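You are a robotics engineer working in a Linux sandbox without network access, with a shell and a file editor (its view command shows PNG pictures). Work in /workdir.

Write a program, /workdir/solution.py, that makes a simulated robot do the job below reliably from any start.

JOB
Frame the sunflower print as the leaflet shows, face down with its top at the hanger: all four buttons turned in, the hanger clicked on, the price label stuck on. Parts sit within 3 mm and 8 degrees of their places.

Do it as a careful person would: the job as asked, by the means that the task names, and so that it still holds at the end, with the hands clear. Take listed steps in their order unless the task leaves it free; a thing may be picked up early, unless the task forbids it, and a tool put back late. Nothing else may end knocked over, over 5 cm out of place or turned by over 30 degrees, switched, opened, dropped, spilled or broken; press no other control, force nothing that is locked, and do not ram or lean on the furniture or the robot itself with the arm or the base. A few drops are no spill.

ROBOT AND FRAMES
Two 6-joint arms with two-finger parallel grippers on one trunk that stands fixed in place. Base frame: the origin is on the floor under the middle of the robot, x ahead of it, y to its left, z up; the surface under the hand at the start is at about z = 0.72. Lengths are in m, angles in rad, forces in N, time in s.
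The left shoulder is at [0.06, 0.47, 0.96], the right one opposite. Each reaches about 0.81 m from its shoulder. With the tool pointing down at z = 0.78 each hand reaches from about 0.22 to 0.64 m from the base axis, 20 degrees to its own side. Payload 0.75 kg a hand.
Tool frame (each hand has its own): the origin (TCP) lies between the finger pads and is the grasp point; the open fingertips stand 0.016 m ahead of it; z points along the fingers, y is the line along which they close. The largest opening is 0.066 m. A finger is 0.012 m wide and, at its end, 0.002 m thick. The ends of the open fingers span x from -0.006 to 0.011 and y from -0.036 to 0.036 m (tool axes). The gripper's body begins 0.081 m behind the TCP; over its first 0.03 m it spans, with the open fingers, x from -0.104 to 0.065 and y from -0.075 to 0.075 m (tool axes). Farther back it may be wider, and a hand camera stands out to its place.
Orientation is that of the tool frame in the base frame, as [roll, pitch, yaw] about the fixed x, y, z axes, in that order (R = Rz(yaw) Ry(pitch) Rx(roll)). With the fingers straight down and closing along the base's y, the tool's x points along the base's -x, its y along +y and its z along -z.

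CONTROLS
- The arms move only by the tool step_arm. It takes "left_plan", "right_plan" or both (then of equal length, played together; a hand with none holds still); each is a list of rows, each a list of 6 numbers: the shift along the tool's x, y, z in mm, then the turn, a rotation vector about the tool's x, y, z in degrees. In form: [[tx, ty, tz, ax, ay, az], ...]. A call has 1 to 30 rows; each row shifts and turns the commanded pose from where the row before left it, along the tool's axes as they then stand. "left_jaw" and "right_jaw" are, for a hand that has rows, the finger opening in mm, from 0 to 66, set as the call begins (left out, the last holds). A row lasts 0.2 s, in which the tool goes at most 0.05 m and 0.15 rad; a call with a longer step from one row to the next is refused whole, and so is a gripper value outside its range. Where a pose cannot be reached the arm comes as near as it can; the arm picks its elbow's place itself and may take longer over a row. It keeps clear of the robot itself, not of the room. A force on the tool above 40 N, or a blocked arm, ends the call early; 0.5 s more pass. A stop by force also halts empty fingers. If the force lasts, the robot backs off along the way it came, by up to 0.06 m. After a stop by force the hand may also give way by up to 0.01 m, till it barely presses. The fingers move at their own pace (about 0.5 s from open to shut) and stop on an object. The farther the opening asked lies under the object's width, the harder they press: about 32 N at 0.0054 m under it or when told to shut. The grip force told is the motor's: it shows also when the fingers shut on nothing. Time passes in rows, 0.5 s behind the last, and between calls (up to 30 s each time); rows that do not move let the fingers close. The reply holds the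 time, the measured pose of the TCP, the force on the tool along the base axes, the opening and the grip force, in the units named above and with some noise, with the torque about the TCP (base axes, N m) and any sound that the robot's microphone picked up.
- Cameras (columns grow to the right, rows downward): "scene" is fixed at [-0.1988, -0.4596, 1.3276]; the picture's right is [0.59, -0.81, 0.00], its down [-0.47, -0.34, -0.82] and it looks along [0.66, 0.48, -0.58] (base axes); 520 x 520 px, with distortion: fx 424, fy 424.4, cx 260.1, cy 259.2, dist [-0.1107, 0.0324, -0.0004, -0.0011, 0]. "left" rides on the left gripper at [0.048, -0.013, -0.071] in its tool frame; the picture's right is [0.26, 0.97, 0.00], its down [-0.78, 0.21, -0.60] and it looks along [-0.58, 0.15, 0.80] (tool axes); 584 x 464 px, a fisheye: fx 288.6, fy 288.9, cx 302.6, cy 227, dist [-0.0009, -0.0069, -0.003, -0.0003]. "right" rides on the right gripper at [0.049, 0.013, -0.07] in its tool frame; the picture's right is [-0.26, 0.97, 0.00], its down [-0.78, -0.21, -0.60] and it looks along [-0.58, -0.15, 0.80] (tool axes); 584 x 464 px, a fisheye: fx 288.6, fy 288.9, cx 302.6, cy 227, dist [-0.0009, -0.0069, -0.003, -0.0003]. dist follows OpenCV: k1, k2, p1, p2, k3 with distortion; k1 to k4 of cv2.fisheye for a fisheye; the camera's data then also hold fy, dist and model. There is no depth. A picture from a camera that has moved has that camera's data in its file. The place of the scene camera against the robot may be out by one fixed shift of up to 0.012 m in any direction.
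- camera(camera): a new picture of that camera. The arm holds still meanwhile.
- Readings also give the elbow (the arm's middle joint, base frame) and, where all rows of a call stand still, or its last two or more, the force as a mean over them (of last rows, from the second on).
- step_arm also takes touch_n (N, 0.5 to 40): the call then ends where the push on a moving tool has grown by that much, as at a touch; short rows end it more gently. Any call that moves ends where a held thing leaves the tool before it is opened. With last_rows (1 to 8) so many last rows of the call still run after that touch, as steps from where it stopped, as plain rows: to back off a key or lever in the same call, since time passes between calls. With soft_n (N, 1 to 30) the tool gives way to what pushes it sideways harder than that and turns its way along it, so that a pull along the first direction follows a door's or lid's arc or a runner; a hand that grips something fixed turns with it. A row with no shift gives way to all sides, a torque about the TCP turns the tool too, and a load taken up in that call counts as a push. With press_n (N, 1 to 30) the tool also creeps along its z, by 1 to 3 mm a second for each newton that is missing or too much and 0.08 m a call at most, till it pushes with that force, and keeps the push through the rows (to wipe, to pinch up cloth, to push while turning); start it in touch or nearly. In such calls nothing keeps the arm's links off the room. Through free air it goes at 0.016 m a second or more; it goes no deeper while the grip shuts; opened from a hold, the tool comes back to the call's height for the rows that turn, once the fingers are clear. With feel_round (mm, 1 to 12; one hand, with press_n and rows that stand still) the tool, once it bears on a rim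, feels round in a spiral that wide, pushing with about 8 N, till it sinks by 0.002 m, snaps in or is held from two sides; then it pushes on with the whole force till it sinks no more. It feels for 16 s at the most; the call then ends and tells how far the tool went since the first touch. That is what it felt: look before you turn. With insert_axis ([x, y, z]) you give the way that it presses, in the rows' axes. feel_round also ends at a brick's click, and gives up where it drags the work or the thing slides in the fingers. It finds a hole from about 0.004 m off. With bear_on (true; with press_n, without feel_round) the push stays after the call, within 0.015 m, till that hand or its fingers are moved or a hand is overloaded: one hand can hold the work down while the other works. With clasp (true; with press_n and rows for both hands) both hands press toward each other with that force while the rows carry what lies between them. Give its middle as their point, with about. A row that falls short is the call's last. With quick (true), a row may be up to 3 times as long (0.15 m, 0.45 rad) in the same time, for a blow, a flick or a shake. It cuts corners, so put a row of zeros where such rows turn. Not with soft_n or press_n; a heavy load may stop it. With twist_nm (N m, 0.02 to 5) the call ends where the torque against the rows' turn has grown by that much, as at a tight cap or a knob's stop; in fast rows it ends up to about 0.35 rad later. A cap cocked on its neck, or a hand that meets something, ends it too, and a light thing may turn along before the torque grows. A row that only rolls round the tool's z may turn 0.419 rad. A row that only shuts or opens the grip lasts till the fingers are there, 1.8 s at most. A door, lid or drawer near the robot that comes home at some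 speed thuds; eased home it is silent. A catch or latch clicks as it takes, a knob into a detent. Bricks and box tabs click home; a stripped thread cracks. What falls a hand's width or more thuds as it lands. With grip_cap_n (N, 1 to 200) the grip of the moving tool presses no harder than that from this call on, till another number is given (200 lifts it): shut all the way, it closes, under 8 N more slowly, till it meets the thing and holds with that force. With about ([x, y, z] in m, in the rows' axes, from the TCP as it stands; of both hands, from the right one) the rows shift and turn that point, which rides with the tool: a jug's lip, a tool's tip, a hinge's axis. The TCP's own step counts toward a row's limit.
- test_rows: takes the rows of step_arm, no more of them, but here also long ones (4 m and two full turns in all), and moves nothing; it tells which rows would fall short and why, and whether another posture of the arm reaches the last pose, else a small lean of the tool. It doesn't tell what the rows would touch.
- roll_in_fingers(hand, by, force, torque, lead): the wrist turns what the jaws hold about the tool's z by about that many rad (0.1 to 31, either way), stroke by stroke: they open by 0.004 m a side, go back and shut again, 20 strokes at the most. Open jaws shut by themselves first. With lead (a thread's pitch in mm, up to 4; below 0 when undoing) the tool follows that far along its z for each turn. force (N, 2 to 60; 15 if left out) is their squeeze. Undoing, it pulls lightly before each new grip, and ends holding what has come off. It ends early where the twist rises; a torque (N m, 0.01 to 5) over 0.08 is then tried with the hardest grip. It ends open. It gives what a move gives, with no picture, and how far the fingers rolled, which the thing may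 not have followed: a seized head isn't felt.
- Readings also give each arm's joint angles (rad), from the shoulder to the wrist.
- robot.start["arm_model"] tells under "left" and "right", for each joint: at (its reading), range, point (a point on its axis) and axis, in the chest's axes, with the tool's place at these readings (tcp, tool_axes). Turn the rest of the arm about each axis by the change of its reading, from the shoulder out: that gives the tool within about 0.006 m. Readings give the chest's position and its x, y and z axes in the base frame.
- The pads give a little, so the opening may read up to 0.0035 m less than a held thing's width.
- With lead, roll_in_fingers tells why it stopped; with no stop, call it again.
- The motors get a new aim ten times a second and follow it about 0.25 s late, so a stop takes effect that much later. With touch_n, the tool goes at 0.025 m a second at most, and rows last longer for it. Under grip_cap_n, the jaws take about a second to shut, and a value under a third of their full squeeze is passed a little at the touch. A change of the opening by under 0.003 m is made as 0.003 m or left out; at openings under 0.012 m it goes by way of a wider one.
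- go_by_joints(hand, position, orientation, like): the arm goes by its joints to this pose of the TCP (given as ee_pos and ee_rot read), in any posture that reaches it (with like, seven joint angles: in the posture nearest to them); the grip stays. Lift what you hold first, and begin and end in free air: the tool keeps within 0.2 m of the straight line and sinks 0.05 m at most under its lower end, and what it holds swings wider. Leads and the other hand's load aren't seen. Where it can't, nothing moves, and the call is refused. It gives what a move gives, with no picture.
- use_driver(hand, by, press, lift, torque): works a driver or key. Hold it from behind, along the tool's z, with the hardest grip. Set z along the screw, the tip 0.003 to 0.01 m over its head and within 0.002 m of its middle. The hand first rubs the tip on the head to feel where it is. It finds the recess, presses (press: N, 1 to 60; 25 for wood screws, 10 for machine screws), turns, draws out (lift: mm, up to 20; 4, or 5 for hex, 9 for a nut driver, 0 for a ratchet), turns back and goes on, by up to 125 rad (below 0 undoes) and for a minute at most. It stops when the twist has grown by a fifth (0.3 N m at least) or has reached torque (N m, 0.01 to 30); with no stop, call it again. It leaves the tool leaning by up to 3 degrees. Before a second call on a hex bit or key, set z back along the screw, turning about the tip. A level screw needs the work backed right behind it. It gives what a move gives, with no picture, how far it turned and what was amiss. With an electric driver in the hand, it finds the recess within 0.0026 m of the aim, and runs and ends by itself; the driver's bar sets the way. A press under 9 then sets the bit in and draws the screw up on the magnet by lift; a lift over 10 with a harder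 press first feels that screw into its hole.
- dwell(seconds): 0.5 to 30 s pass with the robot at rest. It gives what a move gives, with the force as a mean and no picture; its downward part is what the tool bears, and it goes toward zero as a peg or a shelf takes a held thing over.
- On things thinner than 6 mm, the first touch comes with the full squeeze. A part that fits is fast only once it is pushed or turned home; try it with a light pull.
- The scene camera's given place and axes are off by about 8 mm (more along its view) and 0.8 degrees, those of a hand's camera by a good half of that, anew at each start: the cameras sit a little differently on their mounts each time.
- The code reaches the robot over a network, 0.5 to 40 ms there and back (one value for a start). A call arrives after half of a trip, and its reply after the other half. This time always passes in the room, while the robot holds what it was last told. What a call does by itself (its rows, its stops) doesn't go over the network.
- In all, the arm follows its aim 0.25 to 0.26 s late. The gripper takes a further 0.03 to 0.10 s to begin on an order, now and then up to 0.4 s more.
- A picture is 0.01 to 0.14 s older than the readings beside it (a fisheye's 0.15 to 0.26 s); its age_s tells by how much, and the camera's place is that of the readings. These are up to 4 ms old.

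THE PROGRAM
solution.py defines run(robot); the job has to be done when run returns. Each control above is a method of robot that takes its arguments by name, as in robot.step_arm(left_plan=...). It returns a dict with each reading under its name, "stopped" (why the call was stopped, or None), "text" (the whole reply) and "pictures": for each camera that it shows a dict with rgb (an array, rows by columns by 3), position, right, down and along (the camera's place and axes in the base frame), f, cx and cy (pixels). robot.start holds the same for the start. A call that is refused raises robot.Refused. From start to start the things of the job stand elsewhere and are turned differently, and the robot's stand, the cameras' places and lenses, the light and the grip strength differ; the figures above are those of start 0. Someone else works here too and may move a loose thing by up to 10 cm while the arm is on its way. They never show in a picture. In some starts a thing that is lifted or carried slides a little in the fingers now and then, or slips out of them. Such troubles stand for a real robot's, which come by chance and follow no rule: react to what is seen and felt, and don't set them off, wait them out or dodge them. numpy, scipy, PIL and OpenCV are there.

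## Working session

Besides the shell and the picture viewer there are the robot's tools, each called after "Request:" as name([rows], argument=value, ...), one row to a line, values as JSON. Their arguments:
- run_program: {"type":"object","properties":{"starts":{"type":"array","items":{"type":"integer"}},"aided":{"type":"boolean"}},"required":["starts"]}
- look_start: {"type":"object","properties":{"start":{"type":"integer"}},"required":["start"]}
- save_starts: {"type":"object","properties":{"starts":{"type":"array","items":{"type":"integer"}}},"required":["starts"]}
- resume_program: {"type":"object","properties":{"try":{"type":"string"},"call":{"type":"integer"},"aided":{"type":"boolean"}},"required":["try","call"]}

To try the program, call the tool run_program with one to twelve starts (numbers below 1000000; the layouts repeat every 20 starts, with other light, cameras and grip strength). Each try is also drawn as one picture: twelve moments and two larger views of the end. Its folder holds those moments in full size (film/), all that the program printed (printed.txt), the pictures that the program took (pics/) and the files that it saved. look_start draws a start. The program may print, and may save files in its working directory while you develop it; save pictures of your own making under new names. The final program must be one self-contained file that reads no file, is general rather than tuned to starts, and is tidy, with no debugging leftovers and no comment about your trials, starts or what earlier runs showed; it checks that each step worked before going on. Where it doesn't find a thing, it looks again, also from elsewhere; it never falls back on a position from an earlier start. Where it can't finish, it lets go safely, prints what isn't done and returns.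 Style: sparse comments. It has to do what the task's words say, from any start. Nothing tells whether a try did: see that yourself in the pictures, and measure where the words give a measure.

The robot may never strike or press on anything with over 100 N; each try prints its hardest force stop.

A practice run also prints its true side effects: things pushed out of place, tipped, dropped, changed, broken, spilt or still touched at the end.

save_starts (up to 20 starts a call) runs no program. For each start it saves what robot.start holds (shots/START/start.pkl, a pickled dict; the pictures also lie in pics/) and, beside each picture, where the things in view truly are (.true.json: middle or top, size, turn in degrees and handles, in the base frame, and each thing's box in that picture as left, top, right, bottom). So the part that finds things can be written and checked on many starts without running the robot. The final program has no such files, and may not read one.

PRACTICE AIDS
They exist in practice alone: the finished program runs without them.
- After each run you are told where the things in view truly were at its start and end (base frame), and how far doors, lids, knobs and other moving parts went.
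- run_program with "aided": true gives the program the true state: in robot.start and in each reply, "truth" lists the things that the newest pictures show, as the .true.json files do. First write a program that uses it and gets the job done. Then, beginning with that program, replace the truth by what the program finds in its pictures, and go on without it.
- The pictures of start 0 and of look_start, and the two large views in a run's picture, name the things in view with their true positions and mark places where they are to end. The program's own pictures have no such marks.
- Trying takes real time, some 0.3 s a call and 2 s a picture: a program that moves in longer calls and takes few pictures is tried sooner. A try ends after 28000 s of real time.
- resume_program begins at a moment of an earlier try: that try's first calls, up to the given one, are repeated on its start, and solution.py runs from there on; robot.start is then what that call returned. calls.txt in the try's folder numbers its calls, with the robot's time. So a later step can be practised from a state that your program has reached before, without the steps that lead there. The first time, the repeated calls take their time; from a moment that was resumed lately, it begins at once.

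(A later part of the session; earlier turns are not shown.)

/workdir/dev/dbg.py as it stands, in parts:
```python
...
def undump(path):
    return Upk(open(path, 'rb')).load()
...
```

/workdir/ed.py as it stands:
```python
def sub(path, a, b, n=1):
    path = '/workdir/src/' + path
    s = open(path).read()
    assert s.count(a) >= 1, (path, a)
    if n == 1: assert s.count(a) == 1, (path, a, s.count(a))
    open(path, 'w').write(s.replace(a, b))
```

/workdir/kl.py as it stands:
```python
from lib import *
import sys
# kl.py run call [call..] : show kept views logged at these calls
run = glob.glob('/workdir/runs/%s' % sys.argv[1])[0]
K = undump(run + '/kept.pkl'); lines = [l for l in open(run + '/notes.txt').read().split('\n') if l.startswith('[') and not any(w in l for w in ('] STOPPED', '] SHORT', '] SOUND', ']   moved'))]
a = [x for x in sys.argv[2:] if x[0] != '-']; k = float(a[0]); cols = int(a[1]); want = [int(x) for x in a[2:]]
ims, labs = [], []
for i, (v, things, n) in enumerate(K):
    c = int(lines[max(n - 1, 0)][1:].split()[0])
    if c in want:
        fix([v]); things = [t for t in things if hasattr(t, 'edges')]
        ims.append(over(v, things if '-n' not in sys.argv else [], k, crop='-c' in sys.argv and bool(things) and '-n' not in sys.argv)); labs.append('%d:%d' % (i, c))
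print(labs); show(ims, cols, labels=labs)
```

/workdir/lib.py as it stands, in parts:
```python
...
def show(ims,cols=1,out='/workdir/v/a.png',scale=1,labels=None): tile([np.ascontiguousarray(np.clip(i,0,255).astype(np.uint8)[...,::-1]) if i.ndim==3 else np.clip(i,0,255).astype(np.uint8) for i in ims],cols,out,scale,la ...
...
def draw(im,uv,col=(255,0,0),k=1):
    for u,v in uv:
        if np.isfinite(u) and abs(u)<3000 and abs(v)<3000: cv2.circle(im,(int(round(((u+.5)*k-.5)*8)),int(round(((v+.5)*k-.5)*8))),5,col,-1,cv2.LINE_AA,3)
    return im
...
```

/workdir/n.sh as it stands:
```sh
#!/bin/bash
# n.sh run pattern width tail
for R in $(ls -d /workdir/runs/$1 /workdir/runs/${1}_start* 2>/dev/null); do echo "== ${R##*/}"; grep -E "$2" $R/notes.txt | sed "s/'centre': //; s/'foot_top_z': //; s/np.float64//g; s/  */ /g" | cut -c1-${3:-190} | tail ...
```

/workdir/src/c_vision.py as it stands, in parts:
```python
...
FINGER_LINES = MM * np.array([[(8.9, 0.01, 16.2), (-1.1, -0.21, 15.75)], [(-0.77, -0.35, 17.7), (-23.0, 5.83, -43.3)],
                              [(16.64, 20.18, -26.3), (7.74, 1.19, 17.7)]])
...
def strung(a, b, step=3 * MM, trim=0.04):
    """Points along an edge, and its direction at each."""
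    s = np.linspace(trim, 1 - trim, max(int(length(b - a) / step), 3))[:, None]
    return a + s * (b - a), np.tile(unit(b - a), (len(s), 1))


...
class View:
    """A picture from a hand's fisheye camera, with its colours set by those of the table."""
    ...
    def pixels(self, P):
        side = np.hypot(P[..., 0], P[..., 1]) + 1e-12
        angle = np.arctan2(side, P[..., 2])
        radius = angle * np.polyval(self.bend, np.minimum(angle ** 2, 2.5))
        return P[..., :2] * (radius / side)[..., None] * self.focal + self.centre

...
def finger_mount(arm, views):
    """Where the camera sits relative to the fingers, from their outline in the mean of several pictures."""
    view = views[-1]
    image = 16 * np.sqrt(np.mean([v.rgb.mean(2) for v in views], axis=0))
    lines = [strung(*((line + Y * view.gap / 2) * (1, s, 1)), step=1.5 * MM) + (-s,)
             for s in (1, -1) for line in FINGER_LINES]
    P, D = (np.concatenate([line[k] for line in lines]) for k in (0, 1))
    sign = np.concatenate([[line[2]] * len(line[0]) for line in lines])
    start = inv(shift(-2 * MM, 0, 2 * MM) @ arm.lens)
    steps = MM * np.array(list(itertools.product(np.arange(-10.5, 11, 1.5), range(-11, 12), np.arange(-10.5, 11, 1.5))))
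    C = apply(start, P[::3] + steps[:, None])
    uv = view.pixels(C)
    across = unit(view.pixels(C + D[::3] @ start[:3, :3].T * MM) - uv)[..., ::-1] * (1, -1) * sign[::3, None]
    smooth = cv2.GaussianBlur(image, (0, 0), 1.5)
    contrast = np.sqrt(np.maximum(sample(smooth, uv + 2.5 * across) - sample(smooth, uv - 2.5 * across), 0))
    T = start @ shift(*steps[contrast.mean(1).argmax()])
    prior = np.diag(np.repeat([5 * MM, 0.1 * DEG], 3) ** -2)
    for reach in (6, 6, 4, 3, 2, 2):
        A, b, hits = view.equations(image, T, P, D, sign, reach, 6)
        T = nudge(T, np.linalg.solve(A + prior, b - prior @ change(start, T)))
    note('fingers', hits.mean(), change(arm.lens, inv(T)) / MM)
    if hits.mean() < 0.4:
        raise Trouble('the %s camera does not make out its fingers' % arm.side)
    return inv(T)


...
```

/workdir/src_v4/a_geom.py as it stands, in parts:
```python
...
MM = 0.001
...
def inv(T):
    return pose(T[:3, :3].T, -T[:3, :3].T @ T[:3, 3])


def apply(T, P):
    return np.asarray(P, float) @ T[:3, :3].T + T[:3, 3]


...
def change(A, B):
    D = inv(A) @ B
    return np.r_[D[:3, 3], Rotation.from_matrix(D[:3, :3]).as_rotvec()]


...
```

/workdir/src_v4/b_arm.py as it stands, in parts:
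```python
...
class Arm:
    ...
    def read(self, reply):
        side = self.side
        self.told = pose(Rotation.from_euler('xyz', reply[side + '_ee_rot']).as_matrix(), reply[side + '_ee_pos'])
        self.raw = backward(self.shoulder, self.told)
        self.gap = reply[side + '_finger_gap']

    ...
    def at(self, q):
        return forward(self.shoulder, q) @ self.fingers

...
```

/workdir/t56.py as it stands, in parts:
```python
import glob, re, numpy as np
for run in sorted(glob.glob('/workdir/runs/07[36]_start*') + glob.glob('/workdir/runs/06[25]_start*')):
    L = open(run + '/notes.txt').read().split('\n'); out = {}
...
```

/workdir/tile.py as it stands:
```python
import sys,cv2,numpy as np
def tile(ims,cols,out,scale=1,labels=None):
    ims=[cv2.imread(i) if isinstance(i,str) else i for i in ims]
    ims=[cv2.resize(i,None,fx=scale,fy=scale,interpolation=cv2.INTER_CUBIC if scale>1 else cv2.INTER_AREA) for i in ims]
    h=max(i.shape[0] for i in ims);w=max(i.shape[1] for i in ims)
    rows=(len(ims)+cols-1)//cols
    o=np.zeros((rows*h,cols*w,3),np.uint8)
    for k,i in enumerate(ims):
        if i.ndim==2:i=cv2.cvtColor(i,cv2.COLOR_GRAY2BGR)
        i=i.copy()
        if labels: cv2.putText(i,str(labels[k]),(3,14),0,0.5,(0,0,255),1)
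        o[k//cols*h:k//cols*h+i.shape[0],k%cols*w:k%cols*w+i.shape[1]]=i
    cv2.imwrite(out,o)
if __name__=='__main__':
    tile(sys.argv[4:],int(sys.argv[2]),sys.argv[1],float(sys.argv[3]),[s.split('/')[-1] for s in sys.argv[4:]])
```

```bash
cd /workdir && cat > t57.py <<'EOF'
from lib import *
run = '/workdir/runs/076_start172'
L = undump(run + '/lags.pkl'); job = undump(run + '/step15.pkl')[0]
calls = [l.split() for l in open(run + '/calls.txt')]
steps = [int(c[0]) for c in calls if c[-1] == 'step_arm']
K = undump(run + '/kept.pkl')
# walk lags in order, counting calls
n = 0
for side, q0, aims, q1, F in L[-75:]:
    arm = job.left if side == 'left' else job.right
    print(side[0], len(aims), (arm.at(q1)[:3, 3] / MM).round(1), q1.round(2), 'aim-q', ((aims[-1] - q1) / MM).round(0), np.round(F, 1))
EOF
python t57.py | sed -n 28,56p | sed 's/  */ /g'; ls runs/076_start172 runs/076_start172/pics | head -40
```

```text
r 7 [320.3 -47.6 797.2] [ 1.02 0.71 1.42 0. 1.01 -2.2 ] aim-q [ 3. -28. 1. -2. -0. 3.] [ 2.8 2.9 -2.5]
r 4 [315.2 -51.7 794.4] [ 1.03 0.71 1.43 0. 1.02 -2.14] aim-q [ 2. -26. -6. 0. 5. 0.] [ 1.1 1.7 -2.4]
r 34 [ 298.7 -381.4 989.4] [ 0.35 -0.3 2.14 -0.01 1.31 0.34] aim-q [ 6. -8. -6. -2. -3. 6.] [-2.5 -0.9 -3.2]
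r 24 [403.3 -61.9 796.5] [ 0.87 0.84 1.15 -0.01 1.17 0.82] aim-q [ 4. -25. -8. -3. 3. 4.] [ 0.9 0.8 -1.1]
r 8 [402.5 -61.1 767. ] [0.87 0.89 1.17 0.01 1.1 0.83] aim-q [ 2. -26. -7. -4. 1. 5.] [0.8 1.2 0.2]
r 2 [403.9 -60. 769. ] [0.86 0.88 1.17 0.01 1.1 0.83] aim-q [ 2. -23. -8. -3. 5. 3.] [1.8 1.8 0.6]
r 2 [400.9 -65.1 761.3] [0.86 0.89 1.19 0.01 1.09 0.83] aim-q [ 3. -31. -21. -0. 7. 2.] [ 4.5 3.2 -3. ]
r 2 [404.4 -60.4 771.4] [0.86 0.88 1.17 0.01 1.1 0.83] aim-q [ 4. -19. -5. -6. -1. 8.] [1. 1. 0.1]
r 2 [404.4 -62.3 763.5] [0.86 0.9 1.16 0.01 1.1 0.83] aim-q [ 4. -36. -2. -1. 1. 3.] [-1.2 -2.8 -1.5]
r 2 [403.2 -62.7 765.2] [0.86 0.89 1.17 0. 1.1 0.83] aim-q [ 2. -28. -12. 1. 6. -1.] [ 3.7 4.7 -1.1]
r 4 [405.2 -61.5 759.4] [0.86 0.9 1.17 0. 1.08 0.83] aim-q [ 5. -17. -11. -1. 3. 4.] [1.8 2.1 2. ]
r 2 [405.7 -60.6 759.5] [0.86 0.9 1.17 0. 1.08 0.83] aim-q [ 5. -16. -6. -3. 1. 7.] [2. 2.2 3.2]
r 2 [406. -60.5 759.4] [0.86 0.91 1.16 0. 1.08 0.83] aim-q [ 5. -19. -1. -1. -3. 4.] [-4.2 -5.2 6.5]
r 2 [406.1 -60.6 759.4] [0.86 0.9 1.16 0.01 1.08 0.83] aim-q [ 6. -16. -7. -4. 3. 6.] [-1.1 0.1 3.2]
r 2 [406.1 -60.6 759.5] [0.86 0.91 1.16 0. 1.08 0.83] aim-q [ 5. -18. -3. -0. -1. 2.] [-0.2 -0.2 1.9]
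r 2 [406.2 -60.6 759.5] [0.86 0.91 1.16 0. 1.08 0.83] aim-q [ 5. -17. -4. 0. -0. 4.] [-1.2 -2.6 3.3]
r 3 [406.2 -60.4 759.7] [0.86 0.91 1.16 0. 1.08 0.83] aim-q [ 3. -23. -7. -2. 1. 8.] [-4.7 -5.2 0. ]
r 23 [391.7 -42.8 759.4] [ 0.91 0.92 1.14 0. 1.06 -0.75] aim-q [ 8. -2. -6. -4. 7. -13.] [-2.8 -3.4 2.6]
r 3 [391.7 -42.4 759.5] [ 0.91 0.92 1.14 0. 1.06 -0.75] aim-q [ 3. -24. -5. -2. -1. 10.] [ 2.8 3.7 -0.7]
r 7 [392.1 -42.8 797.3] [ 0.91 0.85 1.13 0. 1.14 -0.75] aim-q [ 5. -27. -7. -2. 3. 3.] [-4. -6.2 -2.4]
r 4 [390.1 -45.2 799.9] [ 0.91 0.85 1.12 0. 1.17 -0.7 ] aim-q [ 5. -21. -1. -3. -4. 4.] [0.1 0.6 0.7]
r 3 [390.3 -45.3 800. ] [ 0.91 0.85 1.12 -0. 1.17 -0.69] aim-q [ 3. -23. -7. 3. 0. 1.] [ 0. -0.7 -1.3]
r 7 [391.4 -44.1 849.5] [ 0.91 0.78 1.07 -0.01 1.28 -0.69] aim-q [ 3. -28. 0. 1. 0. 2.] [6.4 6.2 0.6]
r 26 [ 300.2 -380.6 988. ] [ 0.35 -0.3 2.14 -0.01 1.3 0.35] aim-q [ 6. -10. -10. -2. 3. 1.] [ 1.1 -0.6 0.2]
l 24 [307.9 68.9 980.6] [-1.03 0.15 1.7 0.03 0.89 -2.03] aim-q [ -4. -16. -15. 1. -1. -5.] [-0.2 -1. -0.9]
l 8 [320.1 101.1 999.6] [-0.89 0.04 1.81 -0.2 0.83 -1.8 ] aim-q [ -4. -14. -14. 4. 9. -8.] [ 2.7 -3.2 1.1]
l 12 [356.2 112.2 963.5] [-0.76 0.1 1.91 -0.49 0.65 -2.52] aim-q [ -7. -20. -9. 7. -0. -14.] [ 2.2 -1.4 0.8]
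l 28 [301.3 380.8 989.9] [-0.36 -0.31 2.13 0. 1.32 -0.36] aim-q [ -9. -11. -9. 4. 6. -7.] [1.4 0.2 0. ]
r 24 [404. -59. 794.4] [0.87 0.85 1.15 0. 1.16 0.84] aim-q [ 0. -30. -2. -1. 1. -5.] [ 6.5 7.8 -0.9]
runs/076_start172:
calls.txt
entered0.pkl
entered1.pkl
entered2.pkl
entered3.pkl
film
film.png
kept.pkl
lags.pkl
notes.txt
pics
printed.txt
solution.py
step0.pkl
step1.pkl
step10.pkl
step11.pkl
step12.pkl
step13.pkl
step14.pkl
step15.pkl
step2.pkl
step3.pkl
step4.pkl
step5.pkl
step6.pkl
step7.pkl
step8.pkl
step9.pkl

runs/076_start172/pics:
000_left.json
000_left.png
000_right.json
000_right.png
000_scene.json
000_scene.png
006_left.json
006_left.png
```

```bash
cd /workdir && sed -n '/best bottom button/,/best right button/p' runs/076_start172/notes.txt | cut -c1-120; python t57.py | sed -n 12,28p | sed 's/  */ /g'; ls runs/076_start172/film; rm -f v/a.png; python kl.py 076_start172 1 2 304 322; grep -h settle runs/076_start1*/notes.txt | awk '$4>2.5' | wc -l
```

```text
[267 572s] best bottom button 0.183
[271 584s] frame 0.836 [0.32, 0.71] [389.3215  -0.2676 722.7133] -90.647
[271 584s] button bottom button 1.000 0.945 -0.306 true 0.000
[274 589s] settle 0.861
[275 590s] settle 0.730
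[281 601s] frame 0.966 [0.45, 0.45] [393.0765  -6.0763 720.4127] -88.687
[281 601s] button bottom button 0.998 0.922 89.805 true 90.000
[282 607s] dumped step14
[282 607s] best top button 0.671
[284 613s] frame 0.938 [0.88, 0.57] [391.938   -7.6492 720.3667] -88.587
[284 613s] button top button 0.994 1.000 -0.207 true 0.000
[288 618s] settle 0.482
[294 624s] settle 3.012
[300 635s] frame 0.948 [0.5, 0.5] [396.3011  -2.0013 720.2825] -87.218
[300 635s] button top button 1.000 1.000 89.757 true 90.000
[302 645s] dumped step15
[302 645s] best right button 0.510
l 5 [460.2 7.6 799.5] [-0.97 0.95 0.99 0.44 0.99 -1.16] aim-q [ -3. -30. -12. 1. 9. 2.] [ 5.3 -7.4 -2.6]
l 28 [300.9 380.3 990.9] [-0.36 -0.31 2.13 -0. 1.32 -0.35] aim-q [ -7. -10. -6. 0. 4. -7.] [ 1.9 -2.2 0.6]
r 23 [309.6 -57.9 797.2] [ 1.02 0.67 1.48 -0. 0.99 -0.57] aim-q [ 3. -23. -0. -0. -4. -0.] [ 0.3 0.5 -1.2]
r 8 [306.9 -60.6 769.6] [ 1.03 0.73 1.49 -0.01 0.95 -0.55] aim-q [ 1. -21. -5. 1. -2. -4.] [-3. -2.7 -0.5]
r 2 [306.6 -61.4 766.5] [ 1.03 0.73 1.49 -0.02 0.94 -0.55] aim-q [ 2. -27. -4. 1. -2. -2.] [-0.3 1.9 -1.4]
r 2 [307.6 -60.2 768.1] [ 1.03 0.73 1.49 -0.01 0.94 -0.57] aim-q [ 3. -25. -3. -3. 1. 5.] [ 4. 6.2 -0.2]
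r 2 [307.3 -59.5 769.1] [ 1.03 0.73 1.48 -0.02 0.95 -0.56] aim-q [ 1. -24. -0. -0. -2. -3.] [-3. -6.1 0. ]
r 5 [306.6 -59.7 760.3] [ 1.03 0.75 1.48 -0.01 0.93 -0.56] aim-q [ 0. -16. -3. -1. -8. -1.] [-1. -1. 2.8]
r 2 [308. -58.3 760. ] [ 1.03 0.75 1.48 -0.01 0.93 -0.56] aim-q [ 1. -15. -0. -1. -4. 2.] [1.5 1.7 3.2]
r 2 [308.1 -58.3 759.9] [ 1.03 0.75 1.48 -0.01 0.92 -0.56] aim-q [ 2. -15. -1. -2. -2. 1.] [-1. -1.5 4.4]
r 2 [308.1 -58.3 759.9] [ 1.03 0.75 1.48 -0.01 0.92 -0.56] aim-q [ 1. -15. -0. 1. -4. -3.] [-2.6 -4.3 6.9]
r 2 [308.1 -58.4 759.8] [ 1.03 0.75 1.48 -0.01 0.92 -0.56] aim-q [ 2. -14. -4. -3. 1. 0.] [1.3 3. 5.3]
r 2 [308.1 -58.2 759.9] [ 1.03 0.75 1.48 -0.01 0.92 -0.56] aim-q [ 2. -16. 0. -3. -4. 3.] [2.4 3.3 4.5]
r 3 [307.4 -57.8 760.2] [ 1.03 0.75 1.48 -0.01 0.92 -0.56] aim-q [ 1. -18. -3. -3. -2. 1.] [-0.8 -0.2 0.5]
r 23 [319.8 -49.3 760. ] [ 1.02 0.78 1.43 0. 0.94 -2.19] aim-q [ 7. -0. 2. 0. -12. -16.] [-2.4 -5.9 9.9]
r 3 [319.9 -48.1 760.3] [ 1.02 0.78 1.43 0. 0.93 -2.2 ] aim-q [ 1. -21. -0. -2. -2. 5.] [-1.3 -1. 0.3]
r 7 [320.3 -47.6 797.2] [ 1.02 0.71 1.42 0. 1.01 -2.2 ] aim-q [ 3. -28. 1. -2. -0. 3.] [ 2.8 2.9 -2.5]
00_0s.png
01_33s.png
02_63s.png
03_109s.png
04_141s.png
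05_177s.png
06_225s.png
07_285s.png
08_365s.png
09_512s.png
10_642s.png
11_781s.png
['54:304', '55:322']
16
```

View /workdir/v/a.png

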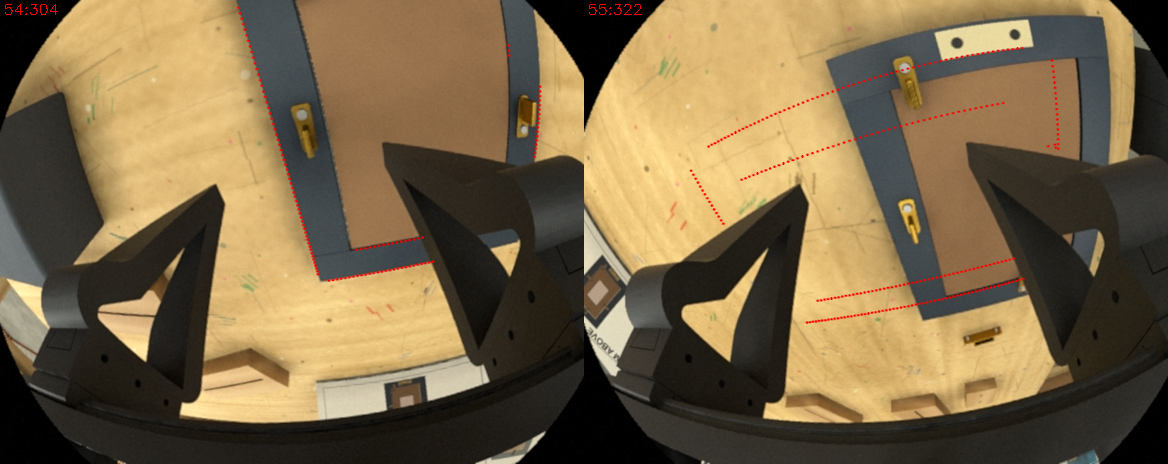

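```bash
cd /workdir && grep -h "fingers" runs/076_start*/notes.txt | cut -c1-110 | sed 's/  */ /g'; ./n.sh 076_start172 'calibrated|sight|watch' 150 34; for r in runs/076_start* runs/073_start*; do echo ${r##*/} $(sed -n '/best bottom button/,/step17/p' $r/notes.txt | grep settle | awk 'NR%2==0{printf "%s ", $4}'); done
```

```text
[13 31s] fingers 1.000 [ 0.0996 -0.8914 -1.8901 -0.441 0.5795 0.091 ]
[30 76s] fingers 1.000 [-2.1387 0.0162 -0.9558 1.8322 -0.385 3.8608]
[13 30s] fingers 1.000 [-1.8966 -0.6482 1.697 -0.3981 0.9558 1.2926]
[30 77s] fingers 1.000 [-2.5421 2.715 2.6395 0.8947 -1.5206 1.3239]
[14 34s] fingers 0.994 [ 2.7396 4.7289 -5.3464 -0.9208 1.7495 -0.2573]
[33 85s] fingers 0.994 [ 1.2876 4.1982 -3.0893 0.9247 0.9012 4.4831]
[14 35s] fingers 1.000 [-3.6752 -0.361 0.3368 -2.0793 -0.1098 2.2948]
[33 86s] fingers 0.994 [ 3.5774 -1.7919 5.0824 0.873 1.8628 -0.0236]
[13 29s] fingers 1.000 [ 5.5254 0.2552 -2.3112 -0.3638 1.6862 1.037 ]
[30 74s] fingers 1.000 [ 6.4941 4.4858 -0.6014 0.0075 0.0192 -1.9944]
[17 42s] fingers 1.000 [-2.4422 0.7174 3.2797 -0.4929 0.9959 1.4368]
[35 91s] fingers 1.000 [ 2.2648 0.4141 5.0809 -1.8731 -0.3749 -3.2465]
[13 33s] fingers 1.000 [-0.8937 0.7449 -4.5771 0.7286 1.1898 2.1436]
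[30 81s] fingers 0.753 [-1.3462 3.7443 -5.7634 -0.758 1.9453 -4.05 ]
[14 38s] fingers 1.000 [ 2.4747 -5.8479 1.526 1.2535 0.7057 0.1626]
[32 89s] fingers 0.963 [-0.0194 0.5825 11.2172 2.3733 -0.4614 -2.1187]
[13 31s] fingers 0.988 [ 1.0385 -1.417 -3.22 -1.3728 1.3658 3.4592]
[31 83s] fingers 0.994 [ 0.6395 -0.6936 6.9964 0.2376 1.4722 4.0021]
[13 31s] fingers 1.000 [-0.073 0.6305 -4.2018 -0.9896 1.2057 -0.1602]
[31 88s] fingers 1.000 [-1.5093 -1.9001 2.7871 0.7337 -1.6578 1.7817]
== 076_start172
[9 23s] sight left 0.832 [(0.9)] [0.4404 0.0192 0.7241]
[9 23s] calibrated [0.8 0.4 1.4]
[11 27s] sight left 0.861 [(0.87)] [0.4459 0.0216 0.7189]
[11 27s] calibrated [0.7 0.6 1.4 0.5]
[13 33s] sight left 0.841 [(0.89)] [0.4466 0.0236 0.7198]
[13 33s] calibrated [0.8 0.8 1.3 0.7 0.5]
[13 33s] calibrated [0.8 0.9 1.3 0.7 0.6 1.2]
[22 57s] sight right 0.849 [(0.92), (0.84)] [0.4514 0.0202 0.7054]
[22 57s] calibrated [0.8 0.9 1.3 0.7 0.6 0.7 1.2]
[24 63s] sight right 0.914 [(0.85)] [0.4322 0.0301 0.7235]
[24 63s] calibrated [0.8 1. 1.4 0.7 0.6 0.8 1.3 1.2]
[26 70s] sight right 0.852 [(0.91)] [0.4397 0.0164 0.7195]
[26 70s] calibrated [0.8 0.9 1.3 0.7 0.6 0.7 1.5 1. 1.2]
[28 74s] sight right 0.865 [(0.85)] [0.4407 0.0171 0.7198]
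[28 74s] calibrated [0.8 0.9 1.2 0.7 0.7 0.9 1.4 0.5 1.3 1.1]
[30 81s] sight right 0.859 [(0.95)] [0.4399 0.0157 0.721 ]
[30 81s] calibrated [0.8 0.9 1.2 0.7 0.7 1.1 1.2 0.7 1.6 1.6 1.1]
[30 81s] calibrated [0.8 0.9 1.3 0.7 0.6 1.4 1.8 1.1 2.4 1.7 1.2 6. ]
[70 174s] watch [0.85 0.95] [-0.7 -0.6 1.6 -3. 5. 1.8] at [-0.7 8.3 76.6] frame [407.2 2.2 719.9] -88.523
[75 179s] watch [0.82 0.95] [ 0.1 0.4 -0. 0.1 0. -2.9] at [ 1.2 4.3 63.4] frame [407. 2.2 720.3] -88.504
[78 182s] watch [0.84 0.95] [-0.3 -0.4 -0. 0.1 0.1 -2. ] at [-0.1 5.2 53.5] frame [407.2 2.2 720.3] -88.576
[81 187s] watch [0.84 0.92] [-0.2 0. 0. -0. -0. 2.4] at [-0.2 9.9 43.8] frame [410.7 0. 720.2] -89.021
[114 265s] watch [0.96 0.85] [ 0.3 -1.7 2.1 -17.5 5.5 11.7] at [-1.2 10.3 77.9] frame [415.4 -1.3 721. ] -88.890
[125 276s] watch [0.91 0.76] [-0.5 0.3 0.1 -0.7 -1.2 -4. ] at [-1.5 3.1 63.2] frame [415.6 -1.4 721.6] -88.884
[129 280s] watch [0.97 0.76] [-0.4 0. 0.1 -0.4 -1.4 2.4] at [-0.7 4.8 53.7] frame [415.5 -1.1 721.5] -88.869
[132 285s] watch [0.96 0.81] [ 0.8 -0.8 0. 0.8 -0.5 4.6] at [-0.8 10.7 46.5] frame [418.7 1.4 721. ] -88.500
[174 398s] watch [0.93 1. ] [-1.7 1.6 -0.1 8.1 9.8 -0.3] at [-3.2 9.9 84.9] frame [403.2 0.8 719.9] -89.742
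[181 405s] watch [0.88 1. ] [ 0.2 -0. -0. 0.2 -0.3 0.6] at [-0. 5.2 63.3] frame [403.3 0.7 720.1] -89.798
[192 415s] watch [0.87 1. ] [ 0.2 -0.5 -0.1 0.7 -0.6 -0.9] at [ 0.7 5.1 54.2] frame [403.7 0.3 720.1] -89.783
[195 420s] watch [0.88 1. ] [ 0.1 0.2 -0.1 0.7 -0.8 0.1] at [ 0.7 9.8 48.8] frame [406.3 -2.5 719.8] -90.201
[225 501s] watch [0.99 0.67] [ -2.5 5. 1.3 -12. -10.3 7. ] at [-3. 5.7 82.4] frame [404.4 -7. 722.2] -88.501
[233 509s] watch [0.99 0.79] [ 0.2 2.2 0.1 -0.3 -0.3 -8.8] at [-0.8 2.7 65.7] frame [404.3 -6.6 721.4] -88.439
[242 517s] watch [0.95 0.86] [ 0.4 -2.2 0.1 -0.2 0.1 -6. ] at [-0.3 6.6 55.4] frame [404.3 -6.8 721.3] -88.441
[245 522s] watch [0.95 0.62] [ 0.1 -0.5 0. 0.2 -0.4 4.9] at [-1.9 10.9 50.6] frame [407. -4.3 721.3] -88.165
076_start162 1.732 0.663 0.573 0.510
076_start163 0.367 1.584 0.540 0.951
076_start164 2.898 1.219 0.406 0.931
076_start165 1.047 0.610 0.886 0.669
076_start168 0.932 0.791 0.838 0.670
076_start169 0.907 0.531 0.935 0.895
076_start172 0.730 3.012 4.297
076_start174 0.609 0.501 0.381 0.307
076_start175 1.069 0.880 0.795 0.610
076_start178 0.834 0.866 0.529 0.944
073_start140 3.528 0.618 0.888 0.866
073_start141 0.702 0.976 0.862 0.408
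073_start146 0.774 0.846 0.784 0.355
073_start147 0.719 0.849 0.539 0.715
073_start150
073_start151 0.847 3.198 0.794 0.660
073_start153 1.616 0.897 0.736 0.776
073_start156 0.710 0.669 0.801 0.957
073_start157 1.830 1.033 0.843 3.323
073_start159 0.785 0.446 0.600 0.804
```

```bash
cd /workdir && cat runs/076_start172/pics/022_right.json | tr -d ' \n' | cut -c1-600; echo; cat > t58.py <<'EOF'
from lib import *
import json, sys, re
from PIL import Image
def load(run, side):
    job = undump(run + '/step0.pkl')[0]; arm = job.left if side == 'left' else job.right
    calls = [int(l[1:].split()[0]) for l in open(run + '/notes.txt') if '] sight ' + side in l]
    views = []
    arm.gap = 0.066
    for c in calls:
        p = json.load(open('%s/pics/%03d_%s.json' % (run, c, side))); p['rgb'] = np.array(Image.open('%s/pics/%03d_%s.png' % (run, c, side)).convert('RGB'))
        views.append(View(arm, p))
    return arm, views
def lines_of(view):
    lines = [strung(*((line + Y * view.gap / 2) * (1, s, 1)), step=1.5 * MM) + (-s,) for s in (1, -1) for line in FINGER_LINES]
    return np.concatenate([l[0] for l in lines])
if __name__ == '__main__':
    arm, views = load('/workdir/runs/076_start172', 'right')
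    M = finger_mount(arm, views)
    im = np.clip(16 * np.sqrt(np.mean([v.rgb.mean(2) for v in views], axis=0)), 0, 255).astype(np.uint8)
    im = cv2.resize(np.dstack([im] * 3), None, fx=2, fy=2, interpolation=cv2.INTER_CUBIC)
    draw(im, views[-1].pixels(apply(inv(M), lines_of(views[-1]))), (255, 0, 0), 2)
    print(change(arm.lens, arm.mount) / MM)
    show([im[200:900]])
EOF
rm -f v/a.png; python t58.py
```

```text
cat: runs/076_start172/pics/022_right.json: No such file or directory
Traceback (most recent call last):
  File "/workdir/t58.py", line 17, in <module>
    arm, views = load('/workdir/runs/076_start172', 'right')
                 ~~~~^^^^^^^^^^^^^^^^^^^^^^^^^^^^^^^^^^^^^^^
  File "/workdir/t58.py", line 10, in load
    p = json.load(open('%s/pics/%03d_%s.json' % (run, c, side))); p['rgb'] = np.array(Image.open('%s/pics/%03d_%s.png' % (run, c, side)).convert('RGB'))
                  ~~~~^^^^^^^^^^^^^^^^^^^^^^^^^^^^^^^^^^^^^^^^^
FileNotFoundError: [Errno 2] No such file or directory: '/workdir/runs/076_start172/pics/022_right.json'
```

View /workdir/v/a.png

```text
The path /workdir/v/a.png does not exist. Please provide a valid path.
```

```bash
cd /workdir && ls runs/076_start172/pics | grep png | tr '\n' ' ' | cut -c1-900; echo; ls runs/076_start172/pics | wc -l; sed -n 1,32p runs/076_start172/calls.txt | tr '\n' ';'
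```

```text
000_left.png 000_right.png 000_scene.png 006_left.png 009_left.png 012_left.png 014_left.png 017_left.png 020_left.png 022_left.png 025_left.png 029_right.png 032_right.png 035_right.png 037_right.png 040_right.png 043_right.png 045_right.png 049_right.png 053_left.png 071_left.png 075_left.png 090_left.png 091_right.png 096_left.png 097_right.png 099_left.png 100_right.png 103_left.png 104_right.png 112_left.png 113_right.png 117_right.png 141_right.png 142_left.png 153_right.png 154_left.png 157_right.png 158_left.png 161_right.png 162_left.png 170_right.png 171_left.png 176_left.png 190_left.png 194_left.png 208_left.png 209_right.png 215_left.png 216_right.png 227_left.png 228_right.png 230_left.png 231_right.png 240_left.png 241_right.png 244_right.png 263_right.png 264_left.png 271_right.png 272_left.png 281_right.png 282_left.png 284_right.png 285_left.png 294_right.png 295_left.p

174
1 0.8 s go_by_joints;2 1.5 s go_by_joints;3 6.9 s step_arm;4 10.8 s step_arm;5 10.8 s camera;6 17.3 s step_arm;7 17.3 s camera;8 23.3 s step_arm;9 23.4 s camera;10 27.4 s step_arm;11 27.4 s camera;12 32.9 s step_arm;13 32.9 s camera;14 39.4 s step_arm;15 39.4 s camera;16 44.2 s step_arm;17 44.2 s camera;18 49.6 s step_arm;19 49.6 s camera;20 52.2 s step_arm;21 56.7 s step_arm;22 56.7 s camera;23 63.3 s step_arm;24 63.3 s camera;25 69.6 s step_arm;26 69.6 s camera;27 74.0 s step_arm;28 74.0 s camera;29 80.6 s step_arm;30 80.6 s camera;31 87.6 s step_arm;32 87.7 s camera;
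```

```bash
cd /workdir && python - <<'EOF'
s = open('t58.py').read()
s = s.replace("    for c in calls:\n", "    cams = [int(l.split()[0]) for l in open(run + '/calls.txt') if l.split()[-1] == 'camera']\n    files = [f for f in sorted(glob.glob(run + '/pics/*.png')) if '/000_' not in f]\n    for c in calls:\n        f = files[cams.index(c)]; assert side in f\n")
s = s.replace("'%s/pics/%03d_%s.json' % (run, c, side)", "f[:-3] + 'json'").replace("'%s/pics/%03d_%s.png' % (run, c, side)", "f")
open('t58.py', 'w').write(s)
EOF
rm -f v/a.png; python t58.py
```

```text
fingers 0.759 [-1.3463  3.6986 -5.583  -0.7595  1.9555 -4.0544]
[  0.6852   4.8614 -10.9424   0.1109   6.3896   1.5843]
```

View /workdir/v/a.png

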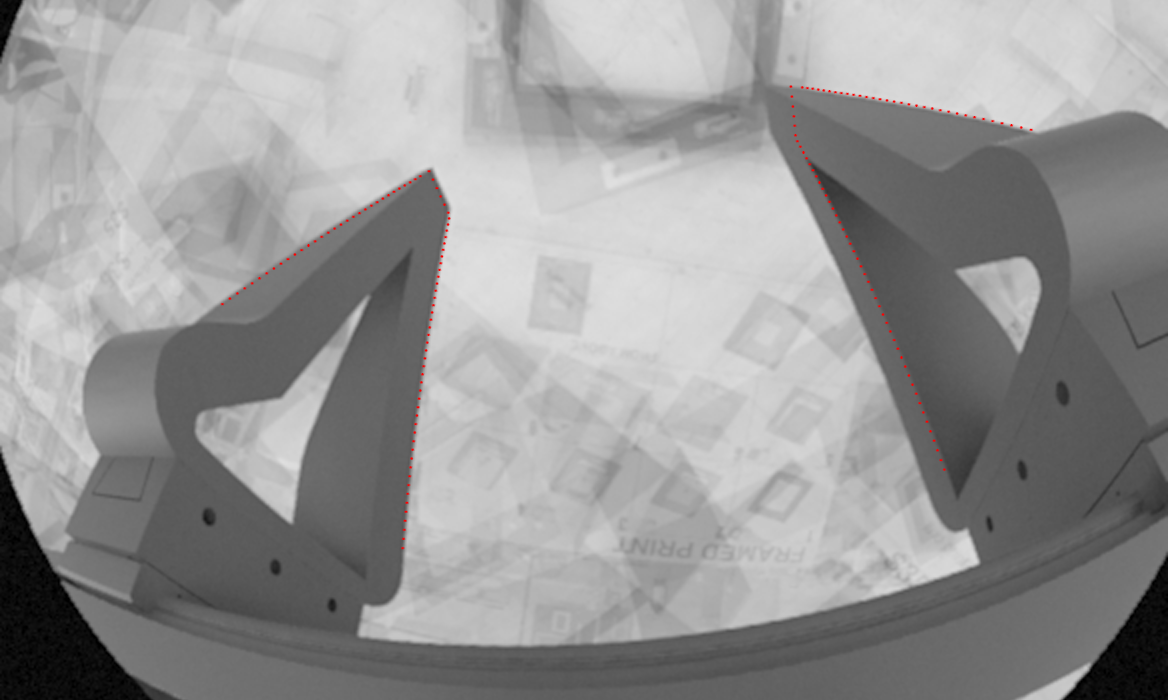

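```bash
cd /workdir && python - <<'EOF'
from ed import sub
sub('c_vision.py', "steps = MM * np.array(list(itertools.product(np.arange(-10.5, 11, 1.5), range(-11, 12), np.arange(-10.5, 11, 1.5))))",
 "steps = MM * np.array(list(itertools.product(np.arange(-18, 19, 1.5), range(-15, 16), np.arange(-21, 22, 1.5))))")
sub('c_vision.py', "if hits.mean() < 0.4:", "if hits.mean() < 0.8:")
EOF
cat > t59.py <<'EOF'
from t58 import *
import time, io, contextlib
for run in sorted(glob.glob('/workdir/runs/07[36]_start*') + glob.glob('/workdir/runs/06[25]_start*')):
    old = [l.split('fingers')[1].split()[0] for l in open(run + '/notes.txt') if '] fingers' in l]
    out = []
    for side, o in zip(('left', 'right'), old):
        arm, views = load(run, side); t = time.time()
        with contextlib.redirect_stdout(io.StringIO()) as f:
            try: M = finger_mount(arm, views)
            except Trouble: M = np.eye(4)
        out.append('%s>%s %s d%s' % (o, f.getvalue().split()[1], (change(arm.lens, M)[:3] / MM).round().astype(int), (change(arm.outline, M)[:3] / MM).round(1)))
    print(run[-12:], *out, round(time.time() - t, 1))
EOF
python t59.py 2>&1 | sed 's/  */ /g'
```

```text
062_start107 1.000>1.000 [ -4 1 -10] d[-0. 0. 0.] 1.000>1.000 [-3 3 2] d[ 0. 0. -0.] 0.2
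062_start109 1.000>1.000 [ 2 4 -3] d[-0. -0. 0.] 1.000>1.000 [ 4 -5 1] d[0. 0. 0.] 0.2
062_start110 0.994>0.994 [ 2 -1 -11] d[-0. -0. 0.2] 1.000>1.000 [ 7 7 -3] d[-0. -0. 0.2] 0.2
062_start111 1.000>1.000 [ 1 -5 -6] d[-0. -0. 0.] 1.000>1.000 [-5 -2 -4] d[ 0. 0. -0.] 0.2
062_start113 1.000>1.000 [-3 -4 2] d[-0. 0. -0.] 1.000>1.000 [ 2 4 -13] d[-0. -0. 0.] 0.2
062_start115 1.000>1.000 [-1 1 -3] d[-0. 0. -0.2] 1.000>1.000 [-1 4 3] d[ 0. 0. -0.2] 0.2
062_start116 1.000>1.000 [-1 1 2] d[ 0. 0. -0.2] 1.000>1.000 [2 2 1] d[ 0. 0. -0.2] 0.2
062_start117 1.000>1.000 [-1 2 0] d[-0. 0. -0.2] 1.000>1.000 [-3 -5 1] d[-0. 0. -0.2] 0.3
062_start118 1.000>1.000 [-4 -4 2] d[ 0. -0. 0.2] 1.000>1.000 [-4 5 9] d[ 0. -0. 0.2] 0.2
062_start119 0.975>0.975 [1 3 7] d[-0. 0. -0.] 1.000>1.000 [-1 1 5] d[-0. 0. -0.] 0.2
065_start120 1.000>1.000 [-3 4 -2] d[-0. 0. -0.2] 1.000>1.000 [ 3 2 -4] d[ 0. 0. -0.2] 0.2
065_start121 1.000>1.000 [1 3 0] d[ 0. 0. -0.] 1.000>1.000 [-3 0 -6] d[-0. 0. 0.] 0.2
065_start122 1.000>1.000 [4 4 6] d[-0. 0. -0.] 0.994>0.994 [ 0 -1 6] d[ 0. -0. 0.] 0.2
065_start123 1.000>1.000 [ 0 4 -3] d[-0. 0. -0.2] 1.000>1.000 [6 0 1] d[ 0. 0. -0.2] 0.2
065_start124 1.000>1.000 [-3 1 6] d[-0. 0. 0.] 1.000>1.000 [-2 3 9] d[-0. -0. 0.] 0.2
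065_start125 1.000>0.994 [ 1 -1 8] d[ 0. 0. -0.2] 1.000>1.000 [0 3 4] d[ 0. 0. -0.2] 0.2
065_start126 1.000>1.000 [ 3 1 10] d[-0. 0. -0.] 1.000>1.000 [-1 2 5] d[ 0. 0. -0.] 0.2
065_start128 1.000>1.000 [ 2 -3 6] d[ 0. 0. -0.2] 1.000>1.000 [-4 2 5] d[-0. 0. -0.2] 0.2
065_start132 1.000>1.000 [-3 -1 -8] d[-0. -0. 0.] 1.000>1.000 [-4 -4 -9] d[ 0. -0. -0.] 0.2
065_start134 1.000>1.000 [-1 1 -1] d[-0. 0. -0.] 1.000>1.000 [-1 6 -1] d[-0. -0. 0.] 0.2
073_start140 1.000>1.000 [ 0 5 -1] d[-0. -0. -0.] 1.000>1.000 [ 2 -2 -7] d[-0. -0. -0.] 0.2
073_start141 1.000>1.000 [-1 1 7] d[0. 0. 0.] 0.994>0.994 [1 2 1] d[ 0. 0. -0.] 0.2
073_start146 1.000>1.000 [-2 4 0] d[-0. 0. -0.] 0.994>0.994 [-1 1 4] d[-0. -0. -0.] 0.2
073_start147 1.000>1.000 [ 0 0 -2] d[-0. -0. 0.] 1.000>1.000 [ 0 -2 -8] d[ 0. -0. 0.] 0.2
073_start150 1.000>1.000 [-1 4 -4] d[-0. 0. -0.2] 1.000>1.000 [-1 -1 7] d[ 0. 0. -0.2] 0.2
073_start151 1.000>1.000 [ 0 5 -11] d[ 0. -0. 0.2] 1.000>1.000 [1 0 8] d[-0. -0. 0.2] 0.2
073_start153 0.994>0.994 [ 2 -3 3] d[-0. -0. 0.2] 1.000>1.000 [ 3 0 12] d[-0. -0. 0.2] 0.2
073_start156 1.000>1.000 [2 0 2] d[ 0. -0. 0.2] 0.975>0.988 [1 4 1] d[-0. -0. 0.2] 0.2
073_start157 1.000>1.000 [ 1 -2 -7] d[-0. -0. 0.2] 1.000>1.000 [-4 -5 -4] d[ 0. -0. 0.2] 0.2
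073_start159 0.988>0.988 [-1 2 -8] d[-0. 0. 0.] 1.000>1.000 [ 1 1 -1] d[-0. 0. -0.] 0.2
076_start162 1.000>1.000 [ 0 -1 -2] d[ 0. -0. 0.2] 1.000>1.000 [-2 0 -1] d[ 0. -0. 0.2] 0.2
076_start163 1.000>1.000 [-2 -1 2] d[ 0. -0. 0.2] 1.000>1.000 [-3 3 3] d[ 0. -0. 0.2] 0.2
076_start164 0.994>1.000 [ 3 5 -5] d[-0. -0. 0.2] 0.994>0.994 [ 1 4 -3] d[-0. -0. 0.2] 0.2
076_start165 1.000>1.000 [-4 0 0] d[-0. 0. -0.] 0.994>0.994 [ 4 -2 5] d[-0. 0. -0.] 0.2
076_start168 1.000>1.000 [ 6 0 -2] d[-0. 0. -0.] 1.000>1.000 [ 6 4 -1] d[ 0. -0. 0.] 0.2
076_start169 1.000>1.000 [-2 1 3] d[-0. 0. -0.2] 1.000>1.000 [2 0 5] d[ 0. 0. -0.2] 0.2
076_start172 1.000>1.000 [-1 1 -4] d[ 0. -0. 0.2] 0.753>0.981 [ 1 6 -14] d[ 2.3 2.4 -7.9] 0.2
076_start174 1.000>1.000 [ 2 -6 1] d[ 0. 0. -0.2] 0.963>0.957 [ 0 1 11] d[ 0. 0. -0.2] 0.2
076_start175 0.988>0.988 [ 1 -1 -3] d[-0. -0. 0.] 0.994>0.994 [ 1 -1 7] d[-0. -0. 0.] 0.2
076_start178 1.000>1.000 [ 0 1 -4] d[-0. -0. 0.] 1.000>1.000 [-2 -2 3] d[ 0. 0. -0.] 0.2
```

```bash
cd /workdir && for k in watch inspect placed; do echo $k; grep -h "] $k" runs/06[25]*/notes.txt runs/07[36]*/notes.txt | awk '{print $4}' | tr -d '[' | sort -n | head -14 | tr '\n' ' '; echo; done; grep -h "] frame " runs/07[36]*/notes.txt runs/06[25]*/notes.txt | awk '{print $4}' | sort -n | sed -n 1,30p | tr '\n' ' '; echo; grep -H "] frame " runs/07[36]*/notes.txt runs/06[25]*/notes.txt | grep -v start172 | sed 's/np.float64//g' | tr -d '[],' | awk '{m=($5>$6)?$5:$6; print m, $4, $1}' | sort -n | head -12
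```

```text
watch
0.7 0.72 0.73 0.74 0.74 0.74 0.75 0.75 0.75 0.75 0.75 0.75 0.75 0.76 
inspect
0.61 0.67 0.82 0.82 0.82 0.83 0.84 0.84 0.85 0.85 0.85 0.86 0.86 0.86 
placed
0.83 0.83 0.84 0.86 0.86 0.86 0.87 0.87 0.87 0.87 0.87 0.88 0.88 0.89 
[0.61 [0.67 [0.7 [0.72 [0.73 [0.74 [0.74 [0.74 [0.75 [0.75 [0.75 [0.75 [0.75 [0.75 [0.75 [0.76 [0.76 [0.76 [0.76 [0.76 [0.77 [0.77 [0.77 [0.77 [0.78 [0.78 [0.78 [0.78 [0.78 [0.78 
0.24 0.95 runs/065_start123/notes.txt:414
0.24 0.96 runs/065_start126/notes.txt:435
0.24 0.96 runs/065_start126/notes.txt:466
0.3 0.96 runs/065_start126/notes.txt:375
0.32 0.981 runs/065_start124/notes.txt:252
0.32 0.981 runs/065_start126/notes.txt:214
0.33 0.974 runs/065_start121/notes.txt:228
0.33 0.978 runs/073_start141/notes.txt:238
0.33 0.980 runs/065_start122/notes.txt:223
0.33 0.982 runs/065_start120/notes.txt:242
0.33 0.982 runs/073_start140/notes.txt:239
0.34 0.962 runs/076_start165/notes.txt:274
```

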